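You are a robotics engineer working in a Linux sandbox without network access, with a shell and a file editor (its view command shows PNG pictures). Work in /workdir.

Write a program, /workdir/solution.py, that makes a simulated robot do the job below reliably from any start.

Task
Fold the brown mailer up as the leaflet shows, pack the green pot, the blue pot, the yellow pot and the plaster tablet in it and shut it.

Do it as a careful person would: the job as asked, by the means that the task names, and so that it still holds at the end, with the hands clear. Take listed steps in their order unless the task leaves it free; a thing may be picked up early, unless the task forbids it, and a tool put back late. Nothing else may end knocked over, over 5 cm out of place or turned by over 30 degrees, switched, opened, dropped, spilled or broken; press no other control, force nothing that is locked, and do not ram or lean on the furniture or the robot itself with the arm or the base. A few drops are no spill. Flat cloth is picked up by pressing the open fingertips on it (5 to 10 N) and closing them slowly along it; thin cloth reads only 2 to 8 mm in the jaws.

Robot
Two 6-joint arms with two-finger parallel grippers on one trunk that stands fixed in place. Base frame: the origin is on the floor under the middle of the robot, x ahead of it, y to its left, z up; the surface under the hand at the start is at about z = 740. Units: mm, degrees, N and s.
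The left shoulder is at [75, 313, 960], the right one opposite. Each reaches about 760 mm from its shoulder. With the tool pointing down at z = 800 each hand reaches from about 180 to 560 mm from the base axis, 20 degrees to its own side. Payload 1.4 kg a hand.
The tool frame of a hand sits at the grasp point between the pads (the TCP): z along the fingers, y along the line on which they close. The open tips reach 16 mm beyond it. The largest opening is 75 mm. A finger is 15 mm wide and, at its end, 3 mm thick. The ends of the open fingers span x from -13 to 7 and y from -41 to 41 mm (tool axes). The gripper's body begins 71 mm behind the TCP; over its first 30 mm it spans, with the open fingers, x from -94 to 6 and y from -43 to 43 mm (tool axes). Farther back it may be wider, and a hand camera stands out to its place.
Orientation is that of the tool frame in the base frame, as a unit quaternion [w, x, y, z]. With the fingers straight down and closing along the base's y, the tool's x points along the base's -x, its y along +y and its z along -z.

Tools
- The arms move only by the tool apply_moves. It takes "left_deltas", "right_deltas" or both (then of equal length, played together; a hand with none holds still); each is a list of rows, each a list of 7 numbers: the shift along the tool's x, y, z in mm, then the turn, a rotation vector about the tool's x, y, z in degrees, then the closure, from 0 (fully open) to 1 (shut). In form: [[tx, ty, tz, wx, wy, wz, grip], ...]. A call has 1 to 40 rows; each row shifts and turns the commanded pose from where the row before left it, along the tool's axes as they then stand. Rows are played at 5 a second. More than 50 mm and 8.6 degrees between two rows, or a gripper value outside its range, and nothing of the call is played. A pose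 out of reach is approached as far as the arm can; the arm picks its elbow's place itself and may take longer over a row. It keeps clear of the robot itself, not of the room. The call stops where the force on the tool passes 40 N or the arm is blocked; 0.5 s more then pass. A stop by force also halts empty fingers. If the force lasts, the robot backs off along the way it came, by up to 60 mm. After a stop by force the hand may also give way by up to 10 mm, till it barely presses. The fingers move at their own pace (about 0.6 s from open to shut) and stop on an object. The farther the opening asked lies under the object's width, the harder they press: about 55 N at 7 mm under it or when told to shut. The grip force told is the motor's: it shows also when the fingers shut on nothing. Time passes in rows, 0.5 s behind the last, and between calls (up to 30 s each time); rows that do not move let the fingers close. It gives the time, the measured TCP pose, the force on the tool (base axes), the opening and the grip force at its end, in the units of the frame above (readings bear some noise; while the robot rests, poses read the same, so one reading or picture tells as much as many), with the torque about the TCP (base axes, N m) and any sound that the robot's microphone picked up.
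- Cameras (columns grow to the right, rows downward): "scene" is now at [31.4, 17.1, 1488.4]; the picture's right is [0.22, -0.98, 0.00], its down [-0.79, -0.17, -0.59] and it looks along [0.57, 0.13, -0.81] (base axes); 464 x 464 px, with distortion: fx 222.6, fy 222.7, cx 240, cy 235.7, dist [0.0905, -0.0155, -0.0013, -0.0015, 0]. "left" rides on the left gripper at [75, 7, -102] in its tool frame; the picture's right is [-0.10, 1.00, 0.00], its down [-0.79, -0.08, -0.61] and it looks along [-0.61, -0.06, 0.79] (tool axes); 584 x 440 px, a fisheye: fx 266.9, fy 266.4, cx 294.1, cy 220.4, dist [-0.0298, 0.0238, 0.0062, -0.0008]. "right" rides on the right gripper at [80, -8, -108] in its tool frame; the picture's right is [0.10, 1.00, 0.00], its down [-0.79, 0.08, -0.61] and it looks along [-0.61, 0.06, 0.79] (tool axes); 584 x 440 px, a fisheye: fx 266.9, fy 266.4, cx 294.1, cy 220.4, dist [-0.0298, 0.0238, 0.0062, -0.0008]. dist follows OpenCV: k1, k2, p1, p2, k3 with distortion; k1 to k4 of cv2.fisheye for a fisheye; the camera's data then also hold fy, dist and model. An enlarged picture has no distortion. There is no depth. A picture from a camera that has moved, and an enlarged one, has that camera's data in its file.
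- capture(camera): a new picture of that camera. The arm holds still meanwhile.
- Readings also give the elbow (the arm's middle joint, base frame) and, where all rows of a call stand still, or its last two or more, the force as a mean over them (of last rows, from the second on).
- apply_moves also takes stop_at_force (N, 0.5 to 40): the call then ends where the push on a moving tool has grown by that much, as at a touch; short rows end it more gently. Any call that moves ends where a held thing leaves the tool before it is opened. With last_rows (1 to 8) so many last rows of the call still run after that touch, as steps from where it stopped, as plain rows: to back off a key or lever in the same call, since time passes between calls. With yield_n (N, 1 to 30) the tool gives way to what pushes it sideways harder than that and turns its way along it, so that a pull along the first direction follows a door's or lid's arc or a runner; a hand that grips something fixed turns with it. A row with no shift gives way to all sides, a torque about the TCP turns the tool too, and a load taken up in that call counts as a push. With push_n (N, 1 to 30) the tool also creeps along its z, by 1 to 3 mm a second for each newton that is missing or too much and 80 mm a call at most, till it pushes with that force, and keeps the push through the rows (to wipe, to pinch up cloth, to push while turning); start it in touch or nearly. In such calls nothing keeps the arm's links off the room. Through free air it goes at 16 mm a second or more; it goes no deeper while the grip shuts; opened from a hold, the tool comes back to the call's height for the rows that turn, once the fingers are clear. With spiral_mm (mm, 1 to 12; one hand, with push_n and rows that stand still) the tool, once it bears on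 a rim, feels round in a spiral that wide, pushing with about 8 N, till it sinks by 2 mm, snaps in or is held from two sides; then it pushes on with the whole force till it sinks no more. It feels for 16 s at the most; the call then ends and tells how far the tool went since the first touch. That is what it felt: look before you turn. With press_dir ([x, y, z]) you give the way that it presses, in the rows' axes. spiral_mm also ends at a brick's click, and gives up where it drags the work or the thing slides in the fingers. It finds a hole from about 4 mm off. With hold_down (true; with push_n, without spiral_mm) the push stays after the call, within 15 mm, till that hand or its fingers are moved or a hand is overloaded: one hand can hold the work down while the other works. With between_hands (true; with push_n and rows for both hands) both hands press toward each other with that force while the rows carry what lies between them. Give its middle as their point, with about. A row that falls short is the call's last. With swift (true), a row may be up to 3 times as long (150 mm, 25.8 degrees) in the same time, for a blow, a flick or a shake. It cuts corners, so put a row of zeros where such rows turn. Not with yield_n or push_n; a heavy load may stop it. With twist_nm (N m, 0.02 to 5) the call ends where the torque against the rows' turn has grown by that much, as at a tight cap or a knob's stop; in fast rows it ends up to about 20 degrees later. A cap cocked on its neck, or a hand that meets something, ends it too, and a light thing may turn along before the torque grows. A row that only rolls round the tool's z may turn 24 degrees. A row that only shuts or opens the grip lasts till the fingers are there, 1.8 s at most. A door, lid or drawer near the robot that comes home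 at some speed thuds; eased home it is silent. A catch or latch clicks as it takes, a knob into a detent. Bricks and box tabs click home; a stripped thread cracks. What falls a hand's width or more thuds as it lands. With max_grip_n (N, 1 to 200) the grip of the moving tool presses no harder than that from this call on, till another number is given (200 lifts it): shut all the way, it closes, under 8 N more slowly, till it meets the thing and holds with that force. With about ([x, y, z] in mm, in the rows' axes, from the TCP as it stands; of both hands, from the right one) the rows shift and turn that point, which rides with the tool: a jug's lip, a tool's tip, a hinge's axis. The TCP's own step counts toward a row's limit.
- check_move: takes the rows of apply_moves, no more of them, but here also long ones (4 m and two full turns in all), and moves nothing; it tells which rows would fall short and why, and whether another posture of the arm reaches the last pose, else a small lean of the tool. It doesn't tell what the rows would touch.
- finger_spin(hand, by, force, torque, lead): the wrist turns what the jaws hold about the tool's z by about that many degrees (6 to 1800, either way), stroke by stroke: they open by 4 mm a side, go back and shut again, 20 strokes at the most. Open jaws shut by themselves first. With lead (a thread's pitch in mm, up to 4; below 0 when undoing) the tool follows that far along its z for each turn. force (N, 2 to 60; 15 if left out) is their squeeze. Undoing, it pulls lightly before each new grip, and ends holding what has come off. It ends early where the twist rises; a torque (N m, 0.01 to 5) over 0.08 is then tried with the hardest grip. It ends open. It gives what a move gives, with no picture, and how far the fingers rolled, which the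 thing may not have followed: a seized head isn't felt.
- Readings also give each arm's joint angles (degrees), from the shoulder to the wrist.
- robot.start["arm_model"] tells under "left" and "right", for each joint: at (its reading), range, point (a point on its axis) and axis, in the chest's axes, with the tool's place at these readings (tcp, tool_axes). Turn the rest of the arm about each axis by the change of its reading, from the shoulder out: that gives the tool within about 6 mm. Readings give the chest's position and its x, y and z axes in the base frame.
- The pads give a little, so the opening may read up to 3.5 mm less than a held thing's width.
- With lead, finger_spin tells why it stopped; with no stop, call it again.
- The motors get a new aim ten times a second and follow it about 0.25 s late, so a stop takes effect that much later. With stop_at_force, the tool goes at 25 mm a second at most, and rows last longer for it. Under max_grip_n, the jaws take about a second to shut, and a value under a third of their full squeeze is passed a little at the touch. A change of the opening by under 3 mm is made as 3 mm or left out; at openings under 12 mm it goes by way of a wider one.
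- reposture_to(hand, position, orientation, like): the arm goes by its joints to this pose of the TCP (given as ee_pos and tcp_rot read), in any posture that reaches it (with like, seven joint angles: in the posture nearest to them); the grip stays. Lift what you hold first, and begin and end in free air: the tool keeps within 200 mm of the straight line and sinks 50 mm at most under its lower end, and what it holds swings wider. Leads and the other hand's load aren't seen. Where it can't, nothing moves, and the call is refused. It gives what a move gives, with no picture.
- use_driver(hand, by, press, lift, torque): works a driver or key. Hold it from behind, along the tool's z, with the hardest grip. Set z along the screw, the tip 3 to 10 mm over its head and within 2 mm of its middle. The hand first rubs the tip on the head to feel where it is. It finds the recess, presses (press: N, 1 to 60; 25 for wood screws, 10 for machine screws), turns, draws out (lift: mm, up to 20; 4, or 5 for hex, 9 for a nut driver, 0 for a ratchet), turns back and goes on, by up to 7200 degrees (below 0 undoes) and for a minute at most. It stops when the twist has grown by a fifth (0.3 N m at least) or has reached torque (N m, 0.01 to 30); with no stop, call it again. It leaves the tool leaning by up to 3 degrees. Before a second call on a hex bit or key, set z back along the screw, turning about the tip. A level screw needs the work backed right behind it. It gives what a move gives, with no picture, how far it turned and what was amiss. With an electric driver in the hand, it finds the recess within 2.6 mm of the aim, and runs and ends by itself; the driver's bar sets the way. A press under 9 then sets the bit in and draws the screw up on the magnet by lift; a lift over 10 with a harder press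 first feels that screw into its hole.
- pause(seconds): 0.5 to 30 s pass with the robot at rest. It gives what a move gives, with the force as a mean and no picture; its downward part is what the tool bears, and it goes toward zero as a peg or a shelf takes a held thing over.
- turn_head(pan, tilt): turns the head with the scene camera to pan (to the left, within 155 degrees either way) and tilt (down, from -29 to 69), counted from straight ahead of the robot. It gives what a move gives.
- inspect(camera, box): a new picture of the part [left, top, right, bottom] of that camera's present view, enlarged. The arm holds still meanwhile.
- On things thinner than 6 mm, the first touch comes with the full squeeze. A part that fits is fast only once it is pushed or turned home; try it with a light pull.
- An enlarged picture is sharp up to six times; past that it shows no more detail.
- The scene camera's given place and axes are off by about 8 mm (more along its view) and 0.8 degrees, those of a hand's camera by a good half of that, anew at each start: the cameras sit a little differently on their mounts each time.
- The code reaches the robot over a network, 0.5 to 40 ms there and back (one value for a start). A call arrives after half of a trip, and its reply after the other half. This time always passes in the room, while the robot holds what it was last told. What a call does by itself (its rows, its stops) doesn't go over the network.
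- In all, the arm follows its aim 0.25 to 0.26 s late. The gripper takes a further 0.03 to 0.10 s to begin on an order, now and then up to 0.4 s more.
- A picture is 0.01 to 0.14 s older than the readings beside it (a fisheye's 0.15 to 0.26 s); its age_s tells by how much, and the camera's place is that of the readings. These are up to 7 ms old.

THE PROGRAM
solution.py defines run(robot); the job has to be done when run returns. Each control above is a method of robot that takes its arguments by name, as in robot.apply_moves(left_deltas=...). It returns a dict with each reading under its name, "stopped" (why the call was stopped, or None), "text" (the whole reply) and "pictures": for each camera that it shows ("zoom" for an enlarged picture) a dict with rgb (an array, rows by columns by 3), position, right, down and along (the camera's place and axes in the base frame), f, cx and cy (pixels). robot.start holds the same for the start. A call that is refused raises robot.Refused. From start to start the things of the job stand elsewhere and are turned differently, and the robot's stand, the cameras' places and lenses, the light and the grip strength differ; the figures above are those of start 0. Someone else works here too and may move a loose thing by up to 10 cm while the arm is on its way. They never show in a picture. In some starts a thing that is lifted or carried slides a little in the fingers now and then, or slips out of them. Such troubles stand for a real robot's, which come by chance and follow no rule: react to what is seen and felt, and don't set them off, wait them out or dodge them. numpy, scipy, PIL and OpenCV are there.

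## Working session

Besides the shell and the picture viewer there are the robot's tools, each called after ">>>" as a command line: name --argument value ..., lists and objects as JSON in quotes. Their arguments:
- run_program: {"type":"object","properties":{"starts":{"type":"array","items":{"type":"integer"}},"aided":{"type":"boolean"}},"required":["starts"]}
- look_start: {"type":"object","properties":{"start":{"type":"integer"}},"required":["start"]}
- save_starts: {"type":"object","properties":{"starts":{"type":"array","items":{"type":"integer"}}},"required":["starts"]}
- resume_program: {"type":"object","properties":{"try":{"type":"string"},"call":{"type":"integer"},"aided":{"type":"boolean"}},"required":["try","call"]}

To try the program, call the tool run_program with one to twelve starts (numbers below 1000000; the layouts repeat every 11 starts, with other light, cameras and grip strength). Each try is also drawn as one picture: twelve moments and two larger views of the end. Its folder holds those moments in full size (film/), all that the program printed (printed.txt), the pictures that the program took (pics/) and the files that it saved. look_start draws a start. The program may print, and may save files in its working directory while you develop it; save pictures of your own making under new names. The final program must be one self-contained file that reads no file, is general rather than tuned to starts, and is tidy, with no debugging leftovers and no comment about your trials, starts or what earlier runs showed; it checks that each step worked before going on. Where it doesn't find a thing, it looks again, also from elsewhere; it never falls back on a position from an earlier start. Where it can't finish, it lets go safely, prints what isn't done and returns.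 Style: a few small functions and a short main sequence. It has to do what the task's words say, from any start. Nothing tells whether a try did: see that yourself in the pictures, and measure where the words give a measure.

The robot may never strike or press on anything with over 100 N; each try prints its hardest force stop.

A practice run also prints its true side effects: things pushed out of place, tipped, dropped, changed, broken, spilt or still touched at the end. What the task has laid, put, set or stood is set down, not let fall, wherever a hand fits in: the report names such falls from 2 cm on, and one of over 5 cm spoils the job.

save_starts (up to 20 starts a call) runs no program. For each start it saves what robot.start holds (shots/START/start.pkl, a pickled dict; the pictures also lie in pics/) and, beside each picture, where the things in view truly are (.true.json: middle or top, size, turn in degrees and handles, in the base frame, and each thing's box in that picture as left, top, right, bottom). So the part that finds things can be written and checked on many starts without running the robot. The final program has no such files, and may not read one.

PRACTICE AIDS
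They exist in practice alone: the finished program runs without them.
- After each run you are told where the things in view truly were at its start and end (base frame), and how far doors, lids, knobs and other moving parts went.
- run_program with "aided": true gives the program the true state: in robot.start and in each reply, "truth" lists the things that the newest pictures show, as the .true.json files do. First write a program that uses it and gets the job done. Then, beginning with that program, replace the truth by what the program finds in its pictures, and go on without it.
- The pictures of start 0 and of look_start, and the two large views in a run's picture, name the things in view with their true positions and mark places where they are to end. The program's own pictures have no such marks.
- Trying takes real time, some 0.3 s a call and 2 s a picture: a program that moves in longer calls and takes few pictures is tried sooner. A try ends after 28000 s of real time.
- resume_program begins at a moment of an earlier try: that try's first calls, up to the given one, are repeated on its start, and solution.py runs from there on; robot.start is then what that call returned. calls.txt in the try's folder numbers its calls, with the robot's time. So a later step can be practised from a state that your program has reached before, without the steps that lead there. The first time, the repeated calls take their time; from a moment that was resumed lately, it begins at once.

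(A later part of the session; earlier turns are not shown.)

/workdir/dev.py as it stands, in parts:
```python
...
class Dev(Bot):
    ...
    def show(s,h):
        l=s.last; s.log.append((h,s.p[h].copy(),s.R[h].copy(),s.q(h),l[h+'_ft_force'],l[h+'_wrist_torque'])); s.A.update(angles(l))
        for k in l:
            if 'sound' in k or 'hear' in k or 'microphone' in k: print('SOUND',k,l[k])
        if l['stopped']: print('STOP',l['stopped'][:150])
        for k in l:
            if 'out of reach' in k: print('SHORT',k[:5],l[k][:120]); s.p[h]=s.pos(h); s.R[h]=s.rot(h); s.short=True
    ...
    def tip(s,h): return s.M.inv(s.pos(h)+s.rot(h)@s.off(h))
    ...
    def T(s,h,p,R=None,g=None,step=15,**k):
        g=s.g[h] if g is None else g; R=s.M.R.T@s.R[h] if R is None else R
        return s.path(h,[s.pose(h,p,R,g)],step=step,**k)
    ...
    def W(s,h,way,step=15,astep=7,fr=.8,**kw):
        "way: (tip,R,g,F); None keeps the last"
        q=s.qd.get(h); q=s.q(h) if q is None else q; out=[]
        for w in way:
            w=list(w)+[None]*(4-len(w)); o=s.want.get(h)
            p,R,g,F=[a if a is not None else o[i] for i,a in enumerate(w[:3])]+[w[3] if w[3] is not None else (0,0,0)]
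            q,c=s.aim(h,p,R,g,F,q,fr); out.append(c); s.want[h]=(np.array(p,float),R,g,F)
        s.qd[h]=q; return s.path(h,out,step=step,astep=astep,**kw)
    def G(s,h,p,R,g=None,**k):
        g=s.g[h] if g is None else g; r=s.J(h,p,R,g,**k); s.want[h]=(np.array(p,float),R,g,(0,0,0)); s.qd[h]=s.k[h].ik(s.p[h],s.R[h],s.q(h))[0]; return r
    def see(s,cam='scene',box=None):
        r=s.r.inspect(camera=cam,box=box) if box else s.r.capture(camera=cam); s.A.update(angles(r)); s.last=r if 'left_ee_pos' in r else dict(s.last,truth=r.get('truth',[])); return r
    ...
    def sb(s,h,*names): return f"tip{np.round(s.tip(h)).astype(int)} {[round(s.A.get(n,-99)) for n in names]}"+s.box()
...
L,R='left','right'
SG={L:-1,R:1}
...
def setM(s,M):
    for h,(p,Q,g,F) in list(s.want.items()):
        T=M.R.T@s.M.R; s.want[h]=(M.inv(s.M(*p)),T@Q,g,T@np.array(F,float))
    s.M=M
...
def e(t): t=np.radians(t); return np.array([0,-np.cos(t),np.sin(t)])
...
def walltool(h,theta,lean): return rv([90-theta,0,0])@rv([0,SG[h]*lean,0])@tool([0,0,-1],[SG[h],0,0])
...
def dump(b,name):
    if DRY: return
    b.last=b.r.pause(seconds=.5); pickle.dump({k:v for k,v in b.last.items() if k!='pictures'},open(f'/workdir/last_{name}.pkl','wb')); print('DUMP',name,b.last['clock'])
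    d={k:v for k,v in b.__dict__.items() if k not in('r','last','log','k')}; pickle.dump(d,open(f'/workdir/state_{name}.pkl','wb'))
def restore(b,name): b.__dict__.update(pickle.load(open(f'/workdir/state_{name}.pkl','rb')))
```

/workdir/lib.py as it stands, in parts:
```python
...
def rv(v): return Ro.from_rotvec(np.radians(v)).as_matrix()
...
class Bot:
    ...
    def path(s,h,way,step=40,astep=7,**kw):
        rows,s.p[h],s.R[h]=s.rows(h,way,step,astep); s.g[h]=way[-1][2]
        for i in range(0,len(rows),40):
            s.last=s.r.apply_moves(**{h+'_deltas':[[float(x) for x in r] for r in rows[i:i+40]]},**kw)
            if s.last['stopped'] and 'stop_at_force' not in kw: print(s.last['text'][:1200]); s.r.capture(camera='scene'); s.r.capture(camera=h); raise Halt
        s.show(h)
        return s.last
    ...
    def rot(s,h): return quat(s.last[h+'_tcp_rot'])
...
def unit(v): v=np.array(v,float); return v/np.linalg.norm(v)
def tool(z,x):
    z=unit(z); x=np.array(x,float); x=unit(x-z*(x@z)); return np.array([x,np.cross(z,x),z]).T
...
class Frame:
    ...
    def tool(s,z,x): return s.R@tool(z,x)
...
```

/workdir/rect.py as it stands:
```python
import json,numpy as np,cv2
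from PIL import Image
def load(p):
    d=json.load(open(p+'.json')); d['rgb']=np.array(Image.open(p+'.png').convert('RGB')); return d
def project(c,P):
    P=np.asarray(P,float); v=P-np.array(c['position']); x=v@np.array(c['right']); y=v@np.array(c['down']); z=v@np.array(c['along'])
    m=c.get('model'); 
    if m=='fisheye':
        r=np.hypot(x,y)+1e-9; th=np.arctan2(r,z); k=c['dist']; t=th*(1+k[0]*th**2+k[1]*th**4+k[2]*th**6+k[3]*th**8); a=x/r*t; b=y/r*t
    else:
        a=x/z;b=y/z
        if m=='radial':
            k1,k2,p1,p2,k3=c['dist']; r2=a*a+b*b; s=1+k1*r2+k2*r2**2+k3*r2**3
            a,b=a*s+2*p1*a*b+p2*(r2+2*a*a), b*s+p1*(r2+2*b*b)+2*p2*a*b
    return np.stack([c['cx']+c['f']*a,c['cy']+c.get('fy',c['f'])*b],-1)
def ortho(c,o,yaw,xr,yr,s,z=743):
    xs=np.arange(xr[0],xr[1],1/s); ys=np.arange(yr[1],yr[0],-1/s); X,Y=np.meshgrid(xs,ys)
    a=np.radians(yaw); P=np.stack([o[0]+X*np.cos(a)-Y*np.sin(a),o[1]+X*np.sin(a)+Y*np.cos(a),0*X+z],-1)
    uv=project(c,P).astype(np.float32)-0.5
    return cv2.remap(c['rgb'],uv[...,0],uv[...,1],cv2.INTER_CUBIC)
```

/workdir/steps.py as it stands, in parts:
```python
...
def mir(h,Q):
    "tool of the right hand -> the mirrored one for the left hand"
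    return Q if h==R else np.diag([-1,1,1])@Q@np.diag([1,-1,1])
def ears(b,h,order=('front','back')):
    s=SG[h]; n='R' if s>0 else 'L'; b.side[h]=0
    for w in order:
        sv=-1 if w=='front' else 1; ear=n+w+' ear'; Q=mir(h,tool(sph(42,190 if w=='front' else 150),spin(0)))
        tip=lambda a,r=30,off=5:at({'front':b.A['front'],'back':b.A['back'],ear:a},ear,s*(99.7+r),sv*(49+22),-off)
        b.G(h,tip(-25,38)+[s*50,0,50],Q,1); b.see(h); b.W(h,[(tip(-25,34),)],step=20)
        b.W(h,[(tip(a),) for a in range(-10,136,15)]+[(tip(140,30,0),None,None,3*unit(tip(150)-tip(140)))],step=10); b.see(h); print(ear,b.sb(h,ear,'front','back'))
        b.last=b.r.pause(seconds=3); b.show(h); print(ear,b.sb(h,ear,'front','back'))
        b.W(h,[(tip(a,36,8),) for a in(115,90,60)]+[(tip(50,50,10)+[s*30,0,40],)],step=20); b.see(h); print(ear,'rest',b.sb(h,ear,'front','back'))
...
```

>>> resume_program --try "030_start0" --call 119 --aided true

```text
start 0: the program ran to its end; ended at 201 s after 7 calls; force stops 0; side effects: post box front is still touched; picture: runs/031_start0/film.png
truly, at the start (base frame, mm): brown mailer middle [416.0, 61.0, 741.0], turned -94.0 degrees; green pot middle [593.0, 257.0, 754.0], turned 108.0 degrees; brown mailer inside top [420.0, 60.0, 743.0], turned -94.0 degrees; blue pot middle [528.0, 335.0, 754.0], turned 101.0 degrees; yellow pot middle [586.0, -125.0, 754.0], turned 15.0 degrees; plaster tablet middle [559.0, -211.0, 750.0], turned -95.0 degrees; tall blue weir middle [500.0, -400.0, 784.0], turned -90.0 degrees; middle yellow weir middle [500.0, -440.0, 779.0], turned -90.0 degrees; trap lid middle [388.0, -595.0, 753.0], turned -90.0 degrees; low green weir middle [500.0, -360.0, 774.0], turned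 -90.0 degrees; trap tank middle [570.0, -609.0, 792.0], turned -90.0 degrees; brown mailer left inner wall middle [428.0, 246.0, 741.0], turned to 0.0 degrees (shut 90.0, open 0.0); brown mailer right inner wall middle [404.0, -125.0, 741.0], turned to 0.0 degrees (shut 90.0, open 0.0); brown mailer left wall top middle [426.0, 218.0, 741.0], turned to 0.0 degrees (shut 90.0, open 0.0); plate middle [680.0, 690.0, 831.0], turned 90.0 degrees; brown mailer left front ear middle [351.0, 186.0, 741.0], turned to -0.0 degrees (shut 90.0, open 0.0)
truly, at the end (base frame, mm): brown mailer middle [431.0, -4.0, 741.0], turned -89.0 degrees; green pot middle [400.0, 377.0, 754.0], turned 125.0 degrees; brown mailer inside top [435.0, -4.0, 743.0], turned -89.0 degrees; yellow pot middle [329.0, -299.0, 754.0], turned -4.0 degrees; plaster tablet middle [331.0, -367.0, 750.0], turned -116.0 degrees; brown mailer front wall middle [381.0, -5.0, 767.0], turned to 86.9 degrees (shut 90.0, open 0.0); brown mailer right inner wall middle [434.0, -117.0, 797.0], turned to 71.6 degrees (shut 90.0, open 0.0); brown mailer left front ear middle [378.0, 115.0, 766.0], turned to -0.0 degrees (shut 90.0, open 0.0); brown mailer right front ear middle [404.0, -105.0, 767.0], turned to 90.0 degrees (shut 90.0, open 0.0); brown mailer right wall top middle [435.0, -140.0, 785.0], turned to 35.3 degrees (shut 90.0, open 0.0); brown mailer right outer wall middle [434.0, -123.0, 762.0], turned to 51.2 degrees (shut 90.0, open 0.0); brown mailer left outer wall middle [428.0, 125.0, 742.0], turned to 0.8 degrees (shut 90.0, open 0.0); brown mailer right back ear middle [473.0, -105.0, 772.0], turned to 85.5 degrees (shut 90.0, open 0.0); brown mailer back wall middle [490.0, -3.0, 765.0],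 turned to 67.5 degrees (shut 90.0, open 0.0); brown mailer left wall top middle [427.0, 154.0, 742.0], turned to -0.0 degrees (shut 90.0, open 0.0); brown mailer right lid wing middle [520.0, -112.0, 833.0], turned to 0.4 degrees (shut 90.0, open 0.0)
truly, parts that move: brown mailer left inner wall turns from 90 (shut) to 0 (open) degrees: 0 at the start, 0 to 0 on the way, -0 at the end; brown mailer right inner wall turns from 90 (shut) to 0 (open) degrees: 0 at the start, 0 to 122.4 on the way, 71.6 at the end; brown mailer left wall top turns from 90 (shut) to 0 (open) degrees: 0 at the start, 0 to 0 on the way, -0 at the end; brown mailer left front ear turns from 90 (shut) to 0 (open) degrees: -0 at the start, -0 to -0 on the way, -0 at the end; brown mailer front wall turns from 90 (shut) to 0 (open) degrees: 3.4 at the start, 3.3 to 86.9 on the way, 86.9 at the end; brown mailer right wall top turns from 90 (shut) to 0 (open) degrees: 0.2 at the start, 0.2 to 67.7 on the way, 35.3 at the end; brown mailer left outer wall turns from 90 (shut) to 0 (open) degrees: 0.2 at the start, -2.2 to 0.9 on the way, 0.8 at the end; brown mailer right outer wall turns from 90 (shut) to 0 (open) degrees: 0.5 at the start, -1.1 to 91.2 on the way, 51.2 at the end
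5 tip[ 94 -19  29] [90, 57, 122, 90, 90, 86, 68] box[-1 16  1] yaw-88.0 tilt0 8.0 ['chest axes', 'head pan, tilt', 'truth', 'pictures']
['chest axes: [[1.0, 0.0, 0.0002], [0.0, 1.0, 0.0], [-0.0002, 0.0, 1.0]]', 'head pan, tilt: [12.5, 54.0]']
10 tip[ 94 -20  28] [90, 57, 122, 90, 90, 86, 68] box[-1 16  1] yaw-88.0 tilt0 8.0 ['chest axes', 'head pan, tilt', 'truth', 'pictures']
['chest axes: [[1.0, 0.0, 0.0002], [0.0, 1.0, 0.0], [-0.0002, 0.0, 1.0]]', 'head pan, tilt: [12.5, 54.0]']
20 tip[ 94 -21  26] [90, 57, 122, 90, 90, 86, 68] box[-1 16  1] yaw-88.0 tilt0 8.0 ['chest axes', 'head pan, tilt', 'truth', 'pictures']
['chest axes: [[1.0, 0.0, 0.0004], [0.0, 1.0, -0.0001], [-0.0004, 0.0001, 1.0]]', 'head pan, tilt: [12.5, 54.0]']
open tip[ 83 -17  31] [90, 42, 119, 90, 90, 87, 68] box[-1 16  1] yaw-88.0 tilt0 17.3 ['chest axes', 'head pan, tilt', 'truth', 'pictures']
up tip[ 89 -20  86] [51, 35, 72, 90, 86, 87, 68] box[ 0 15  1] yaw-89.0 tilt0 19.7 ['chest axes', 'head pan, tilt', 'truth', 'pictures']
```

```bash
cd /workdir
python3 - <<'E'
s=open('steps.py').read()
s=s.replace("b.W(h,[(tip(a),) for a in range(-10,136,15)]+[(tip(140,30,0),None,None,3*unit(tip(150)-tip(140)))],step=10); b.see(h); print(ear,b.sb(h,ear,'front','back'))","b.W(h,[(tip(a),) for a in range(-10,136,15)]+[(tip(146,30,0),None,None,1.5*unit(tip(150)-tip(140)))],step=10); b.see(h)")
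s+='''
def names(h): n='R' if h==R else 'L'; return (n+'outer',n+'wall top',n+'inner',n+'front ear',n+'back ear','front','back','lid')
def backup(b):
    S=lambda m='':print(m,b.sb(L,*names(R)),b.last['left_grip_width'])
    p,Q=b.tip(L),b.want[L][1]; b.W(L,[(p,Q,1),(p,Q,.7),(p+[-30,0,60],Q,.7),(p+[-130,0,90],Q,.5)],step=20); b.see(L); S('released')
    ear=lambda a,u=-122,r=20:np.array([u,49,1.5])+r*e(180-a); a=b.A['back']; Q=walltool(L,100,42)
    b.G(L,ear(a,-190,70),Q,.45); b.see(L); b.W(L,[(ear(a,-150,40),),(ear(a),)],step=12); b.see(L); S('at ear')
    b.W(L,[(ear(a),None,g) for g in(.7,.85,1,1)]); S('pinched')
    for t in(85,90,95):
        b.W(L,[(ear(t),walltool(L,180-t,42),1,(0,0,-10))],step=8); S(t)
    b.see(L); b.W(L,[(ear(90),walltool(L,90,42),1),(ear(90),None,.6),(ear(90,-190,70),None,.6)]); b.see(L); S('left')
def tilt(b,h,ang,N=0):
    "the holder of a side wall rolls the box about that wall's foot"
    p,Q=b.side_hold; Z=rv([0,SG[h]*ang,0]); c=np.array([SG[h]*104,0,0]); return (c+Z@(p-c),Z@Q,1,(0,0,-N))
def roll2(b,h,V=-20):
    s=SG[h]; o=L if h==R else R
    RT=lambda lean:mir(h,rv([0,lean,0])@rv([22,0,0])@tool([0,0,-1],[0,-1,0]))
    b.side[h]=np.sign(RT(45)[2,1]); pt=lambda u,z,lean,w,F=(0,0,0):((s*u,V,z),RT(lean),1-w/75,np.array(F)*[s,1,1])
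    S=lambda m='':print(m,b.sb(h,*names(h)),b.last[h+'_grip_width'])
    b.G(h,*pt(250,60,45,0)[:3]); b.W(o,[tilt(b,o,5),tilt(b,o,10)]); b.see(h); S('tilted')
    b.W(h,[pt(228,14,45,0),pt(194,12,45,0),pt(190,30,45,0)],step=10); S('under')
    b.W(o,[tilt(b,o,4),tilt(b,o,0,10)]); S('laid')
    b.W(h,[pt(178,48,45,0),pt(170,58,45,15),pt(160,68,45,35),pt(150,74,45,58)],step=10); S('opened')
    b.W(h,[pt(130,82,45,58),pt(110,84,45,58),pt(92,80,45,58)],step=10); b.see(h); S('up')
    for p in((78,75,45,58),(65,69,45,58),(62,53,31,52),(67,35,18,41),(80,23,9,26),(95,18,0,11),(98,18,0,0)):
        b.W(h,[pt(*p)],step=8); S(p)
    b.see(h); print(b.last['text'][-300:])
'''
open('steps.py','w').write(s)
s=open('dev.py').read()
s=s.replace("            if 'sound' in k or 'hear' in k or 'microphone' in k: print('SOUND',k,l[k])\n","            if k[:4] not in('left','righ','ches','head','trut','pict','cloc','text','stop'): print('KEY',k,l[k])\n")
open('dev.py','w').write(s)
E
cat > solution.py <<'E'
import sys,os; sys.path.insert(0,'/workdir')
from steps import *
import dev
def run(robot):
  try:
    b=Dev(robot); restore(b,'rolled'); b.setM(Frame(432,-3,-88)); b.side_hold=(b.tip(R),b.M.R.T@b.rot(R)); b.W(R,[tilt(b,R,0,12)])
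    backup(b); dump(b,'backup')
    if dev.DRY: b.A.update(front=88,back=88)
    ears(b,L); dump(b,'earsL'); roll2(b,L); dump(b,'rolledL')
  except Halt: pass
E
python3 dry.py rolled
```

```text
cmd calls 46 time 55

phys calls 46 time 52
```

```bash
cd /workdir && ls && cat solution.py
```

```text
__pycache__
all_scene.png
clear.py
dev.py
dry.py
exp_front.py
guard.pkl
kin.py
last_earsR.pkl
last_pinched.pkl
last_rolled.pkl
last_walls.pkl
lib.py
log.pkl
m.png
model.py
mont.py
pics
rect.py
runs
shots
showlog.py
solution.py
start0
state_earsR.pkl
state_flat.pkl
state_pinched.pkl
state_rolled.pkl
state_walls.pkl
steps.py
stiff.pkl
t1.py
t2.py
t3.py
import sys,os; sys.path.insert(0,'/workdir')
from steps import *
import dev
def run(robot):
  try:
    b=Dev(robot); restore(b,'rolled'); b.setM(Frame(432,-3,-88)); b.side_hold=(b.tip(R),b.M.R.T@b.rot(R)); b.W(R,[tilt(b,R,0,12)])
    backup(b); dump(b,'backup')
    if dev.DRY: b.A.update(front=88,back=88)
    ears(b,L); dump(b,'earsL'); roll2(b,L); dump(b,'rolledL')
  except Halt: pass
```

```bash
cd /workdir && cat lib.py dev.py
```

```text
import numpy as np, time, pickle, os
from scipy.spatial.transform import Rotation as Ro
np.set_printoptions(precision=1,suppress=True,linewidth=200)
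def quat(q): return Ro.from_quat([q[1],q[2],q[3],q[0]]).as_matrix()
def rv(v): return Ro.from_rotvec(np.radians(v)).as_matrix()
def logr(R): return np.degrees(Ro.from_matrix(R).as_rotvec())
DOWN=np.diag([-1.,1,-1])
class Halt(Exception): pass
class Bot:
    def __init__(s,robot):
        s.r=robot; s.last=robot.start
        s.p={h:np.array(s.last[h+'_ee_pos'],float) for h in ('left','right')}
        s.R={h:quat(s.last[h+'_tcp_rot']) for h in s.p}
        s.g={h:0. for h in s.p}
        from kin import Kin
        st=pickle.load(open('/workdir/shots/0/start.pkl','rb')); s.k={h:Kin(st,h) for h in s.p}
    def q(s,h): return np.array(s.last[h+'_joint angles'])[[0,1,3,4,5,6]]
    def goj(s,h,p,R,g=None,**kw):
        g=s.g[h] if g is None else g; k=s.k[h]
        q0=k.ik(s.p[h],s.R[h],s.q(h))[0]; q1,e,m=k.ik(np.array(p,float),R,q0)
        assert e<1 and m>0,(q1,e,m)
        n=int(np.abs(q1-q0).max()/5)+1
        way=[(*k.fk(q0+(q1-q0)*i/n)[:2],g) for i in range(1,n)]+[(np.array(p,float),R,g)]
        return s.path(h,way,astep=8.5,**kw)
    def path(s,h,way,step=40,astep=7,**kw):
        rows,s.p[h],s.R[h]=s.rows(h,way,step,astep); s.g[h]=way[-1][2]
        for i in range(0,len(rows),40):
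            s.last=s.r.apply_moves(**{h+'_deltas':[[float(x) for x in r] for r in rows[i:i+40]]},**kw)
            if s.last['stopped'] and 'stop_at_force' not in kw: print(s.last['text'][:1200]); s.r.capture(camera='scene'); s.r.capture(camera=h); raise Halt
        s.show(h)
        return s.last
    def pos(s,h): return np.array(s.last[h+'_ee_pos'])
    def rot(s,h): return quat(s.last[h+'_tcp_rot'])
    def rows(s,h,way,step=40,astep=7):
        p,R=s.p[h],s.R[h]; out=[]
        for q,Q,g in way:
            n=int(max(1,np.ceil(np.linalg.norm(q-p)/step),np.ceil(np.linalg.norm(logr(R.T@Q))/astep)))
            w=logr(R.T@Q)/n; d=(q-p)/n
            for i in range(n):
                out.append([*(R.T@d),*w,g]); R=R@rv(w)
            p=q
        return out,p,R
    def go(s,h,p=None,R=None,g=None,step=40,**kw):
        p=s.p[h] if p is None else np.array(p,float); R=s.R[h] if R is None else R; g=s.g[h] if g is None else g
        rows,s.p[h],s.R[h]=s.rows(h,[(p,R,g)],step); s.g[h]=g
        for i in range(0,len(rows),40):
            s.last=s.r.apply_moves(**{h+'_deltas':[[float(x) for x in r] for r in rows[i:i+40]]},**kw)
        s.show(h)
        return s.last
    def show(s,h):
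        l=s.last
        print(h,'t',l['clock'],'cmd',s.p[h],'err',s.pos(h)-s.p[h],logr(s.rot(h)@s.R[h].T),'F',np.array(l[h+'_ft_force']),'w',l[h+'_grip_width'],'q',l[h+'_joint angles'],l['stopped'] or '')
def unit(v): v=np.array(v,float); return v/np.linalg.norm(v)
def tool(z,x):
    z=unit(z); x=np.array(x,float); x=unit(x-z*(x@z)); return np.array([x,np.cross(z,x),z]).T
from rect import project
def zoom(b,cam,P,half,robot=None):
    c=b.r.capture(camera=cam)['pictures'][cam]
    u=np.clip(project(c,P),half,np.array(c['rgb'].shape[1::-1])-half); r=b.r.inspect(camera=cam,box=[float(u[0]-half),float(u[1]-half*c['rgb'].shape[0]/c['rgb'].shape[1]),float(u[0]+half),float(u[1]+half*c['rgb'].shape[0]/c['rgb'].shape[1])]); return r
def angles(r):
    return {t['name'][13:].replace('left ','L').replace('right ','R').replace(' wall',''):t['now'] for t in r.get('truth',[]) if 'now' in t and t['name'].startswith('brown')}
class Frame:
    def __init__(s,x,y,yaw): s.o=np.array([x,y,740.]); s.R=rv([0,0,yaw])
    def __call__(s,*p): return s.o+s.R@np.array(p,float).ravel()
    def tool(s,z,x): return s.R@tool(z,x)
    def inv(s,p): return s.R.T@(p-s.o)
def truthframe(r):
    t=[t for t in r['truth'] if t['name']=='brown mailer'][0]; return Frame(*t['centre'][:2],t['yaw'])
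from lib import *
import atexit
def sph(lean,az):
    "direction `lean` degrees off straight down, toward azimuth az in the mailer frame (0=+u, 90=+v)"
    l,a=np.radians([lean,az]); return np.array([np.sin(l)*np.cos(a),np.sin(l)*np.sin(a),-np.cos(l)])
KP=np.array([80,80,80,10,10,10.]); FRIC=np.array([.25,.8,.65,.6,.5,.3])
class Dev(Bot):
    def __init__(s,robot):
        super().__init__(robot); s.M=truthframe(robot.start) if any(t['name']=='brown mailer' for t in robot.start.get('truth',[])) else None
        s.log=[]; s.want={}; s.qd={}; s.dirn={h:np.zeros(6) for h in s.p}; s.side={'left':0,'right':0}; s.A={}
        for h in s.p: s.g[h]=float(np.clip(1-s.last[h+'_grip_width']/75,0,1))
    def show(s,h):
        l=s.last; s.log.append((h,s.p[h].copy(),s.R[h].copy(),s.q(h),l[h+'_ft_force'],l[h+'_wrist_torque'])); s.A.update(angles(l))
        for k in l:
            if k[:4] not in('left','righ','ches','head','trut','pict','cloc','text','stop'): print('KEY',k,l[k])
        if l['stopped']: print('STOP',l['stopped'][:150])
        for k in l:
            if 'out of reach' in k: print('SHORT',k[:5],l[k][:120]); s.p[h]=s.pos(h); s.R[h]=s.rot(h); s.short=True
    def save(s): pickle.dump(s.log,open('log.pkl','wb'))
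    def off(s,h,g=None): 
        g=s.g[h] if g is None else g
        return np.array([1,s.side[h]*37.5*(1-g),16])
    def tip(s,h): return s.M.inv(s.pos(h)+s.rot(h)@s.off(h))
    def pose(s,h,p,R,g):
        R=s.M.R@R; return s.M(*p)-R@s.off(h,g),R,g
    def J(s,h,p,R,g=None,**k):
        g=s.g[h] if g is None else g; return s.goj(h,*s.pose(h,p,R,g),**k)
    def T(s,h,p,R=None,g=None,step=15,**k):
        g=s.g[h] if g is None else g; R=s.M.R.T@s.R[h] if R is None else R
        return s.path(h,[s.pose(h,p,R,g)],step=step,**k)
    def P(s,h,way,step=15,**k): return s.path(h,[s.pose(h,p,R,s.g[h] if g is None else g) for p,R,g in way],step=step,**k)
    def aim(s,h,p,R,g,F,q,fr=1):
        k=s.k[h]; P,Q,g=s.pose(h,p,R,g); q1,e,m=k.ik(P,Q,q); assert e<1 and m>0,(h,p,q1,e,m)
        d=q1-q; s.dirn[h]=np.where(np.abs(d)>.15,np.sign(d),s.dirn[h])
        F=s.M.R@np.array(F,float); J=k.jac(q1); J[:3]/=1000
        dq=np.degrees(J.T@np.r_[F,np.cross(Q@s.off(h,g)/1000,F)]/KP)+fr*FRIC*s.dirn[h]
        return q1,(*k.fk(q1+dq)[:2],g)
    def W(s,h,way,step=15,astep=7,fr=.8,**kw):
        "way: (tip,R,g,F); None keeps the last"
        q=s.qd.get(h); q=s.q(h) if q is None else q; out=[]
        for w in way:
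            w=list(w)+[None]*(4-len(w)); o=s.want.get(h)
            p,R,g,F=[a if a is not None else o[i] for i,a in enumerate(w[:3])]+[w[3] if w[3] is not None else (0,0,0)]
            q,c=s.aim(h,p,R,g,F,q,fr); out.append(c); s.want[h]=(np.array(p,float),R,g,F)
        s.qd[h]=q; return s.path(h,out,step=step,astep=astep,**kw)
    def G(s,h,p,R,g=None,**k):
        g=s.g[h] if g is None else g; r=s.J(h,p,R,g,**k); s.want[h]=(np.array(p,float),R,g,(0,0,0)); s.qd[h]=s.k[h].ik(s.p[h],s.R[h],s.q(h))[0]; return r
    def see(s,cam='scene',box=None):
        r=s.r.inspect(camera=cam,box=box) if box else s.r.capture(camera=cam); s.A.update(angles(r)); s.last=r if 'left_ee_pos' in r else dict(s.last,truth=r.get('truth',[])); return r
    def sync(s,r=None):
        try: s.M=truthframe(r or s.last)
        except IndexError: print('no truth frame')
    def box(s):
        t=[t for t in s.last.get('truth',[]) if t['name']=='brown mailer']
        return f" box{np.round(s.M.inv(np.array(t[0]['centre']))).astype(int)} yaw{t[0]['yaw']} tilt{t[0].get('tilt')}" if t else ''
    def sb(s,h,*names): return f"tip{np.round(s.tip(h)).astype(int)} {[round(s.A.get(n,-99)) for n in names]}"+s.box()
    def st(s,h,*names):
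        try: m=truthframe(s.last); d=s.M.inv(m.o); d[2]=logr(s.M.R.T@m.R)[2]
        except IndexError: d=None
        return f"tip{np.round(s.tip(h)).astype(int)} {[round(s.A.get(n,-99)) for n in names]}"+(f" moved{d}" if d is not None and np.abs(d).max()>1.5 else '')
def spin(a): return [np.cos(np.radians(a)),np.sin(np.radians(a)),0]
L,R='left','right'
SG={L:-1,R:1}
BASE=Frame(0,0,0)
def radial(h,P,lean=None,roll=0,lo=0):
    "base-frame tool leaning away from the shoulder; roll 0 = camera toward the shoulder"
    d=np.array(P[:2])-[60,-300*SG[h]]; az=np.degrees(np.arctan2(d[1],d[0]))
    if lean is None: lean=float(np.clip((np.hypot(*d)-455)/4.4,lo,45))
    return tool(sph(lean,az),spin(az+180))@rv([0,0,roll])
def thing(r,name): return [t for t in r['truth'] if t['name']==name][0]
def W2(s,ways,fr=.8,step=25,**kw):
    "both hands together"
    D={h+'_deltas':[] for h in ways}
    for seg in zip(*ways.values()):
        C={}
        for h,(p,Q,g,F) in zip(ways,seg): s.qd[h],C[h]=s.aim(h,p,Q,g,F,s.qd[h],fr); s.want[h]=(np.array(p,float),Q,g,F)
        n=max(len(s.rows(h,[C[h]],step,7)[0]) for h in ways)
        for h,(p,Q,g) in C.items():
            w=logr(s.R[h].T@Q)/n; d=(p-s.p[h])/n
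            for i in range(n): D[h+'_deltas'].append([float(x) for x in(*(s.R[h].T@d),*w,g)]); s.R[h]=s.R[h]@rv(w)
            s.p[h]=p; s.g[h]=g
    for i in range(0,len(D['left_deltas']),40): s.last=s.r.apply_moves(**{k:v[i:i+40] for k,v in D.items()},**kw)
    s.show(L); return s.last
Dev.W2=W2
def setM(s,M):
    for h,(p,Q,g,F) in list(s.want.items()):
        T=M.R.T@s.M.R; s.want[h]=(M.inv(s.M(*p)),T@Q,g,T@np.array(F,float))
    s.M=M
Dev.setM=setM
def e(t): t=np.radians(t); return np.array([0,-np.cos(t),np.sin(t)])
def n_(t): return e(t+90)
def wallpt(u,beta,theta,r): return np.array([u,49,1.5])+98.2*e(beta)+r*e(theta)
def walltool(h,theta,lean): return rv([90-theta,0,0])@rv([0,SG[h]*lean,0])@tool([0,0,-1],[SG[h],0,0])
DRY=False
def dump(b,name):
    if DRY: return
    b.last=b.r.pause(seconds=.5); pickle.dump({k:v for k,v in b.last.items() if k!='pictures'},open(f'/workdir/last_{name}.pkl','wb')); print('DUMP',name,b.last['clock'])
    d={k:v for k,v in b.__dict__.items() if k not in('r','last','log','k')}; pickle.dump(d,open(f'/workdir/state_{name}.pkl','wb'))
def restore(b,name): b.__dict__.update(pickle.load(open(f'/workdir/state_{name}.pkl','rb')))
```

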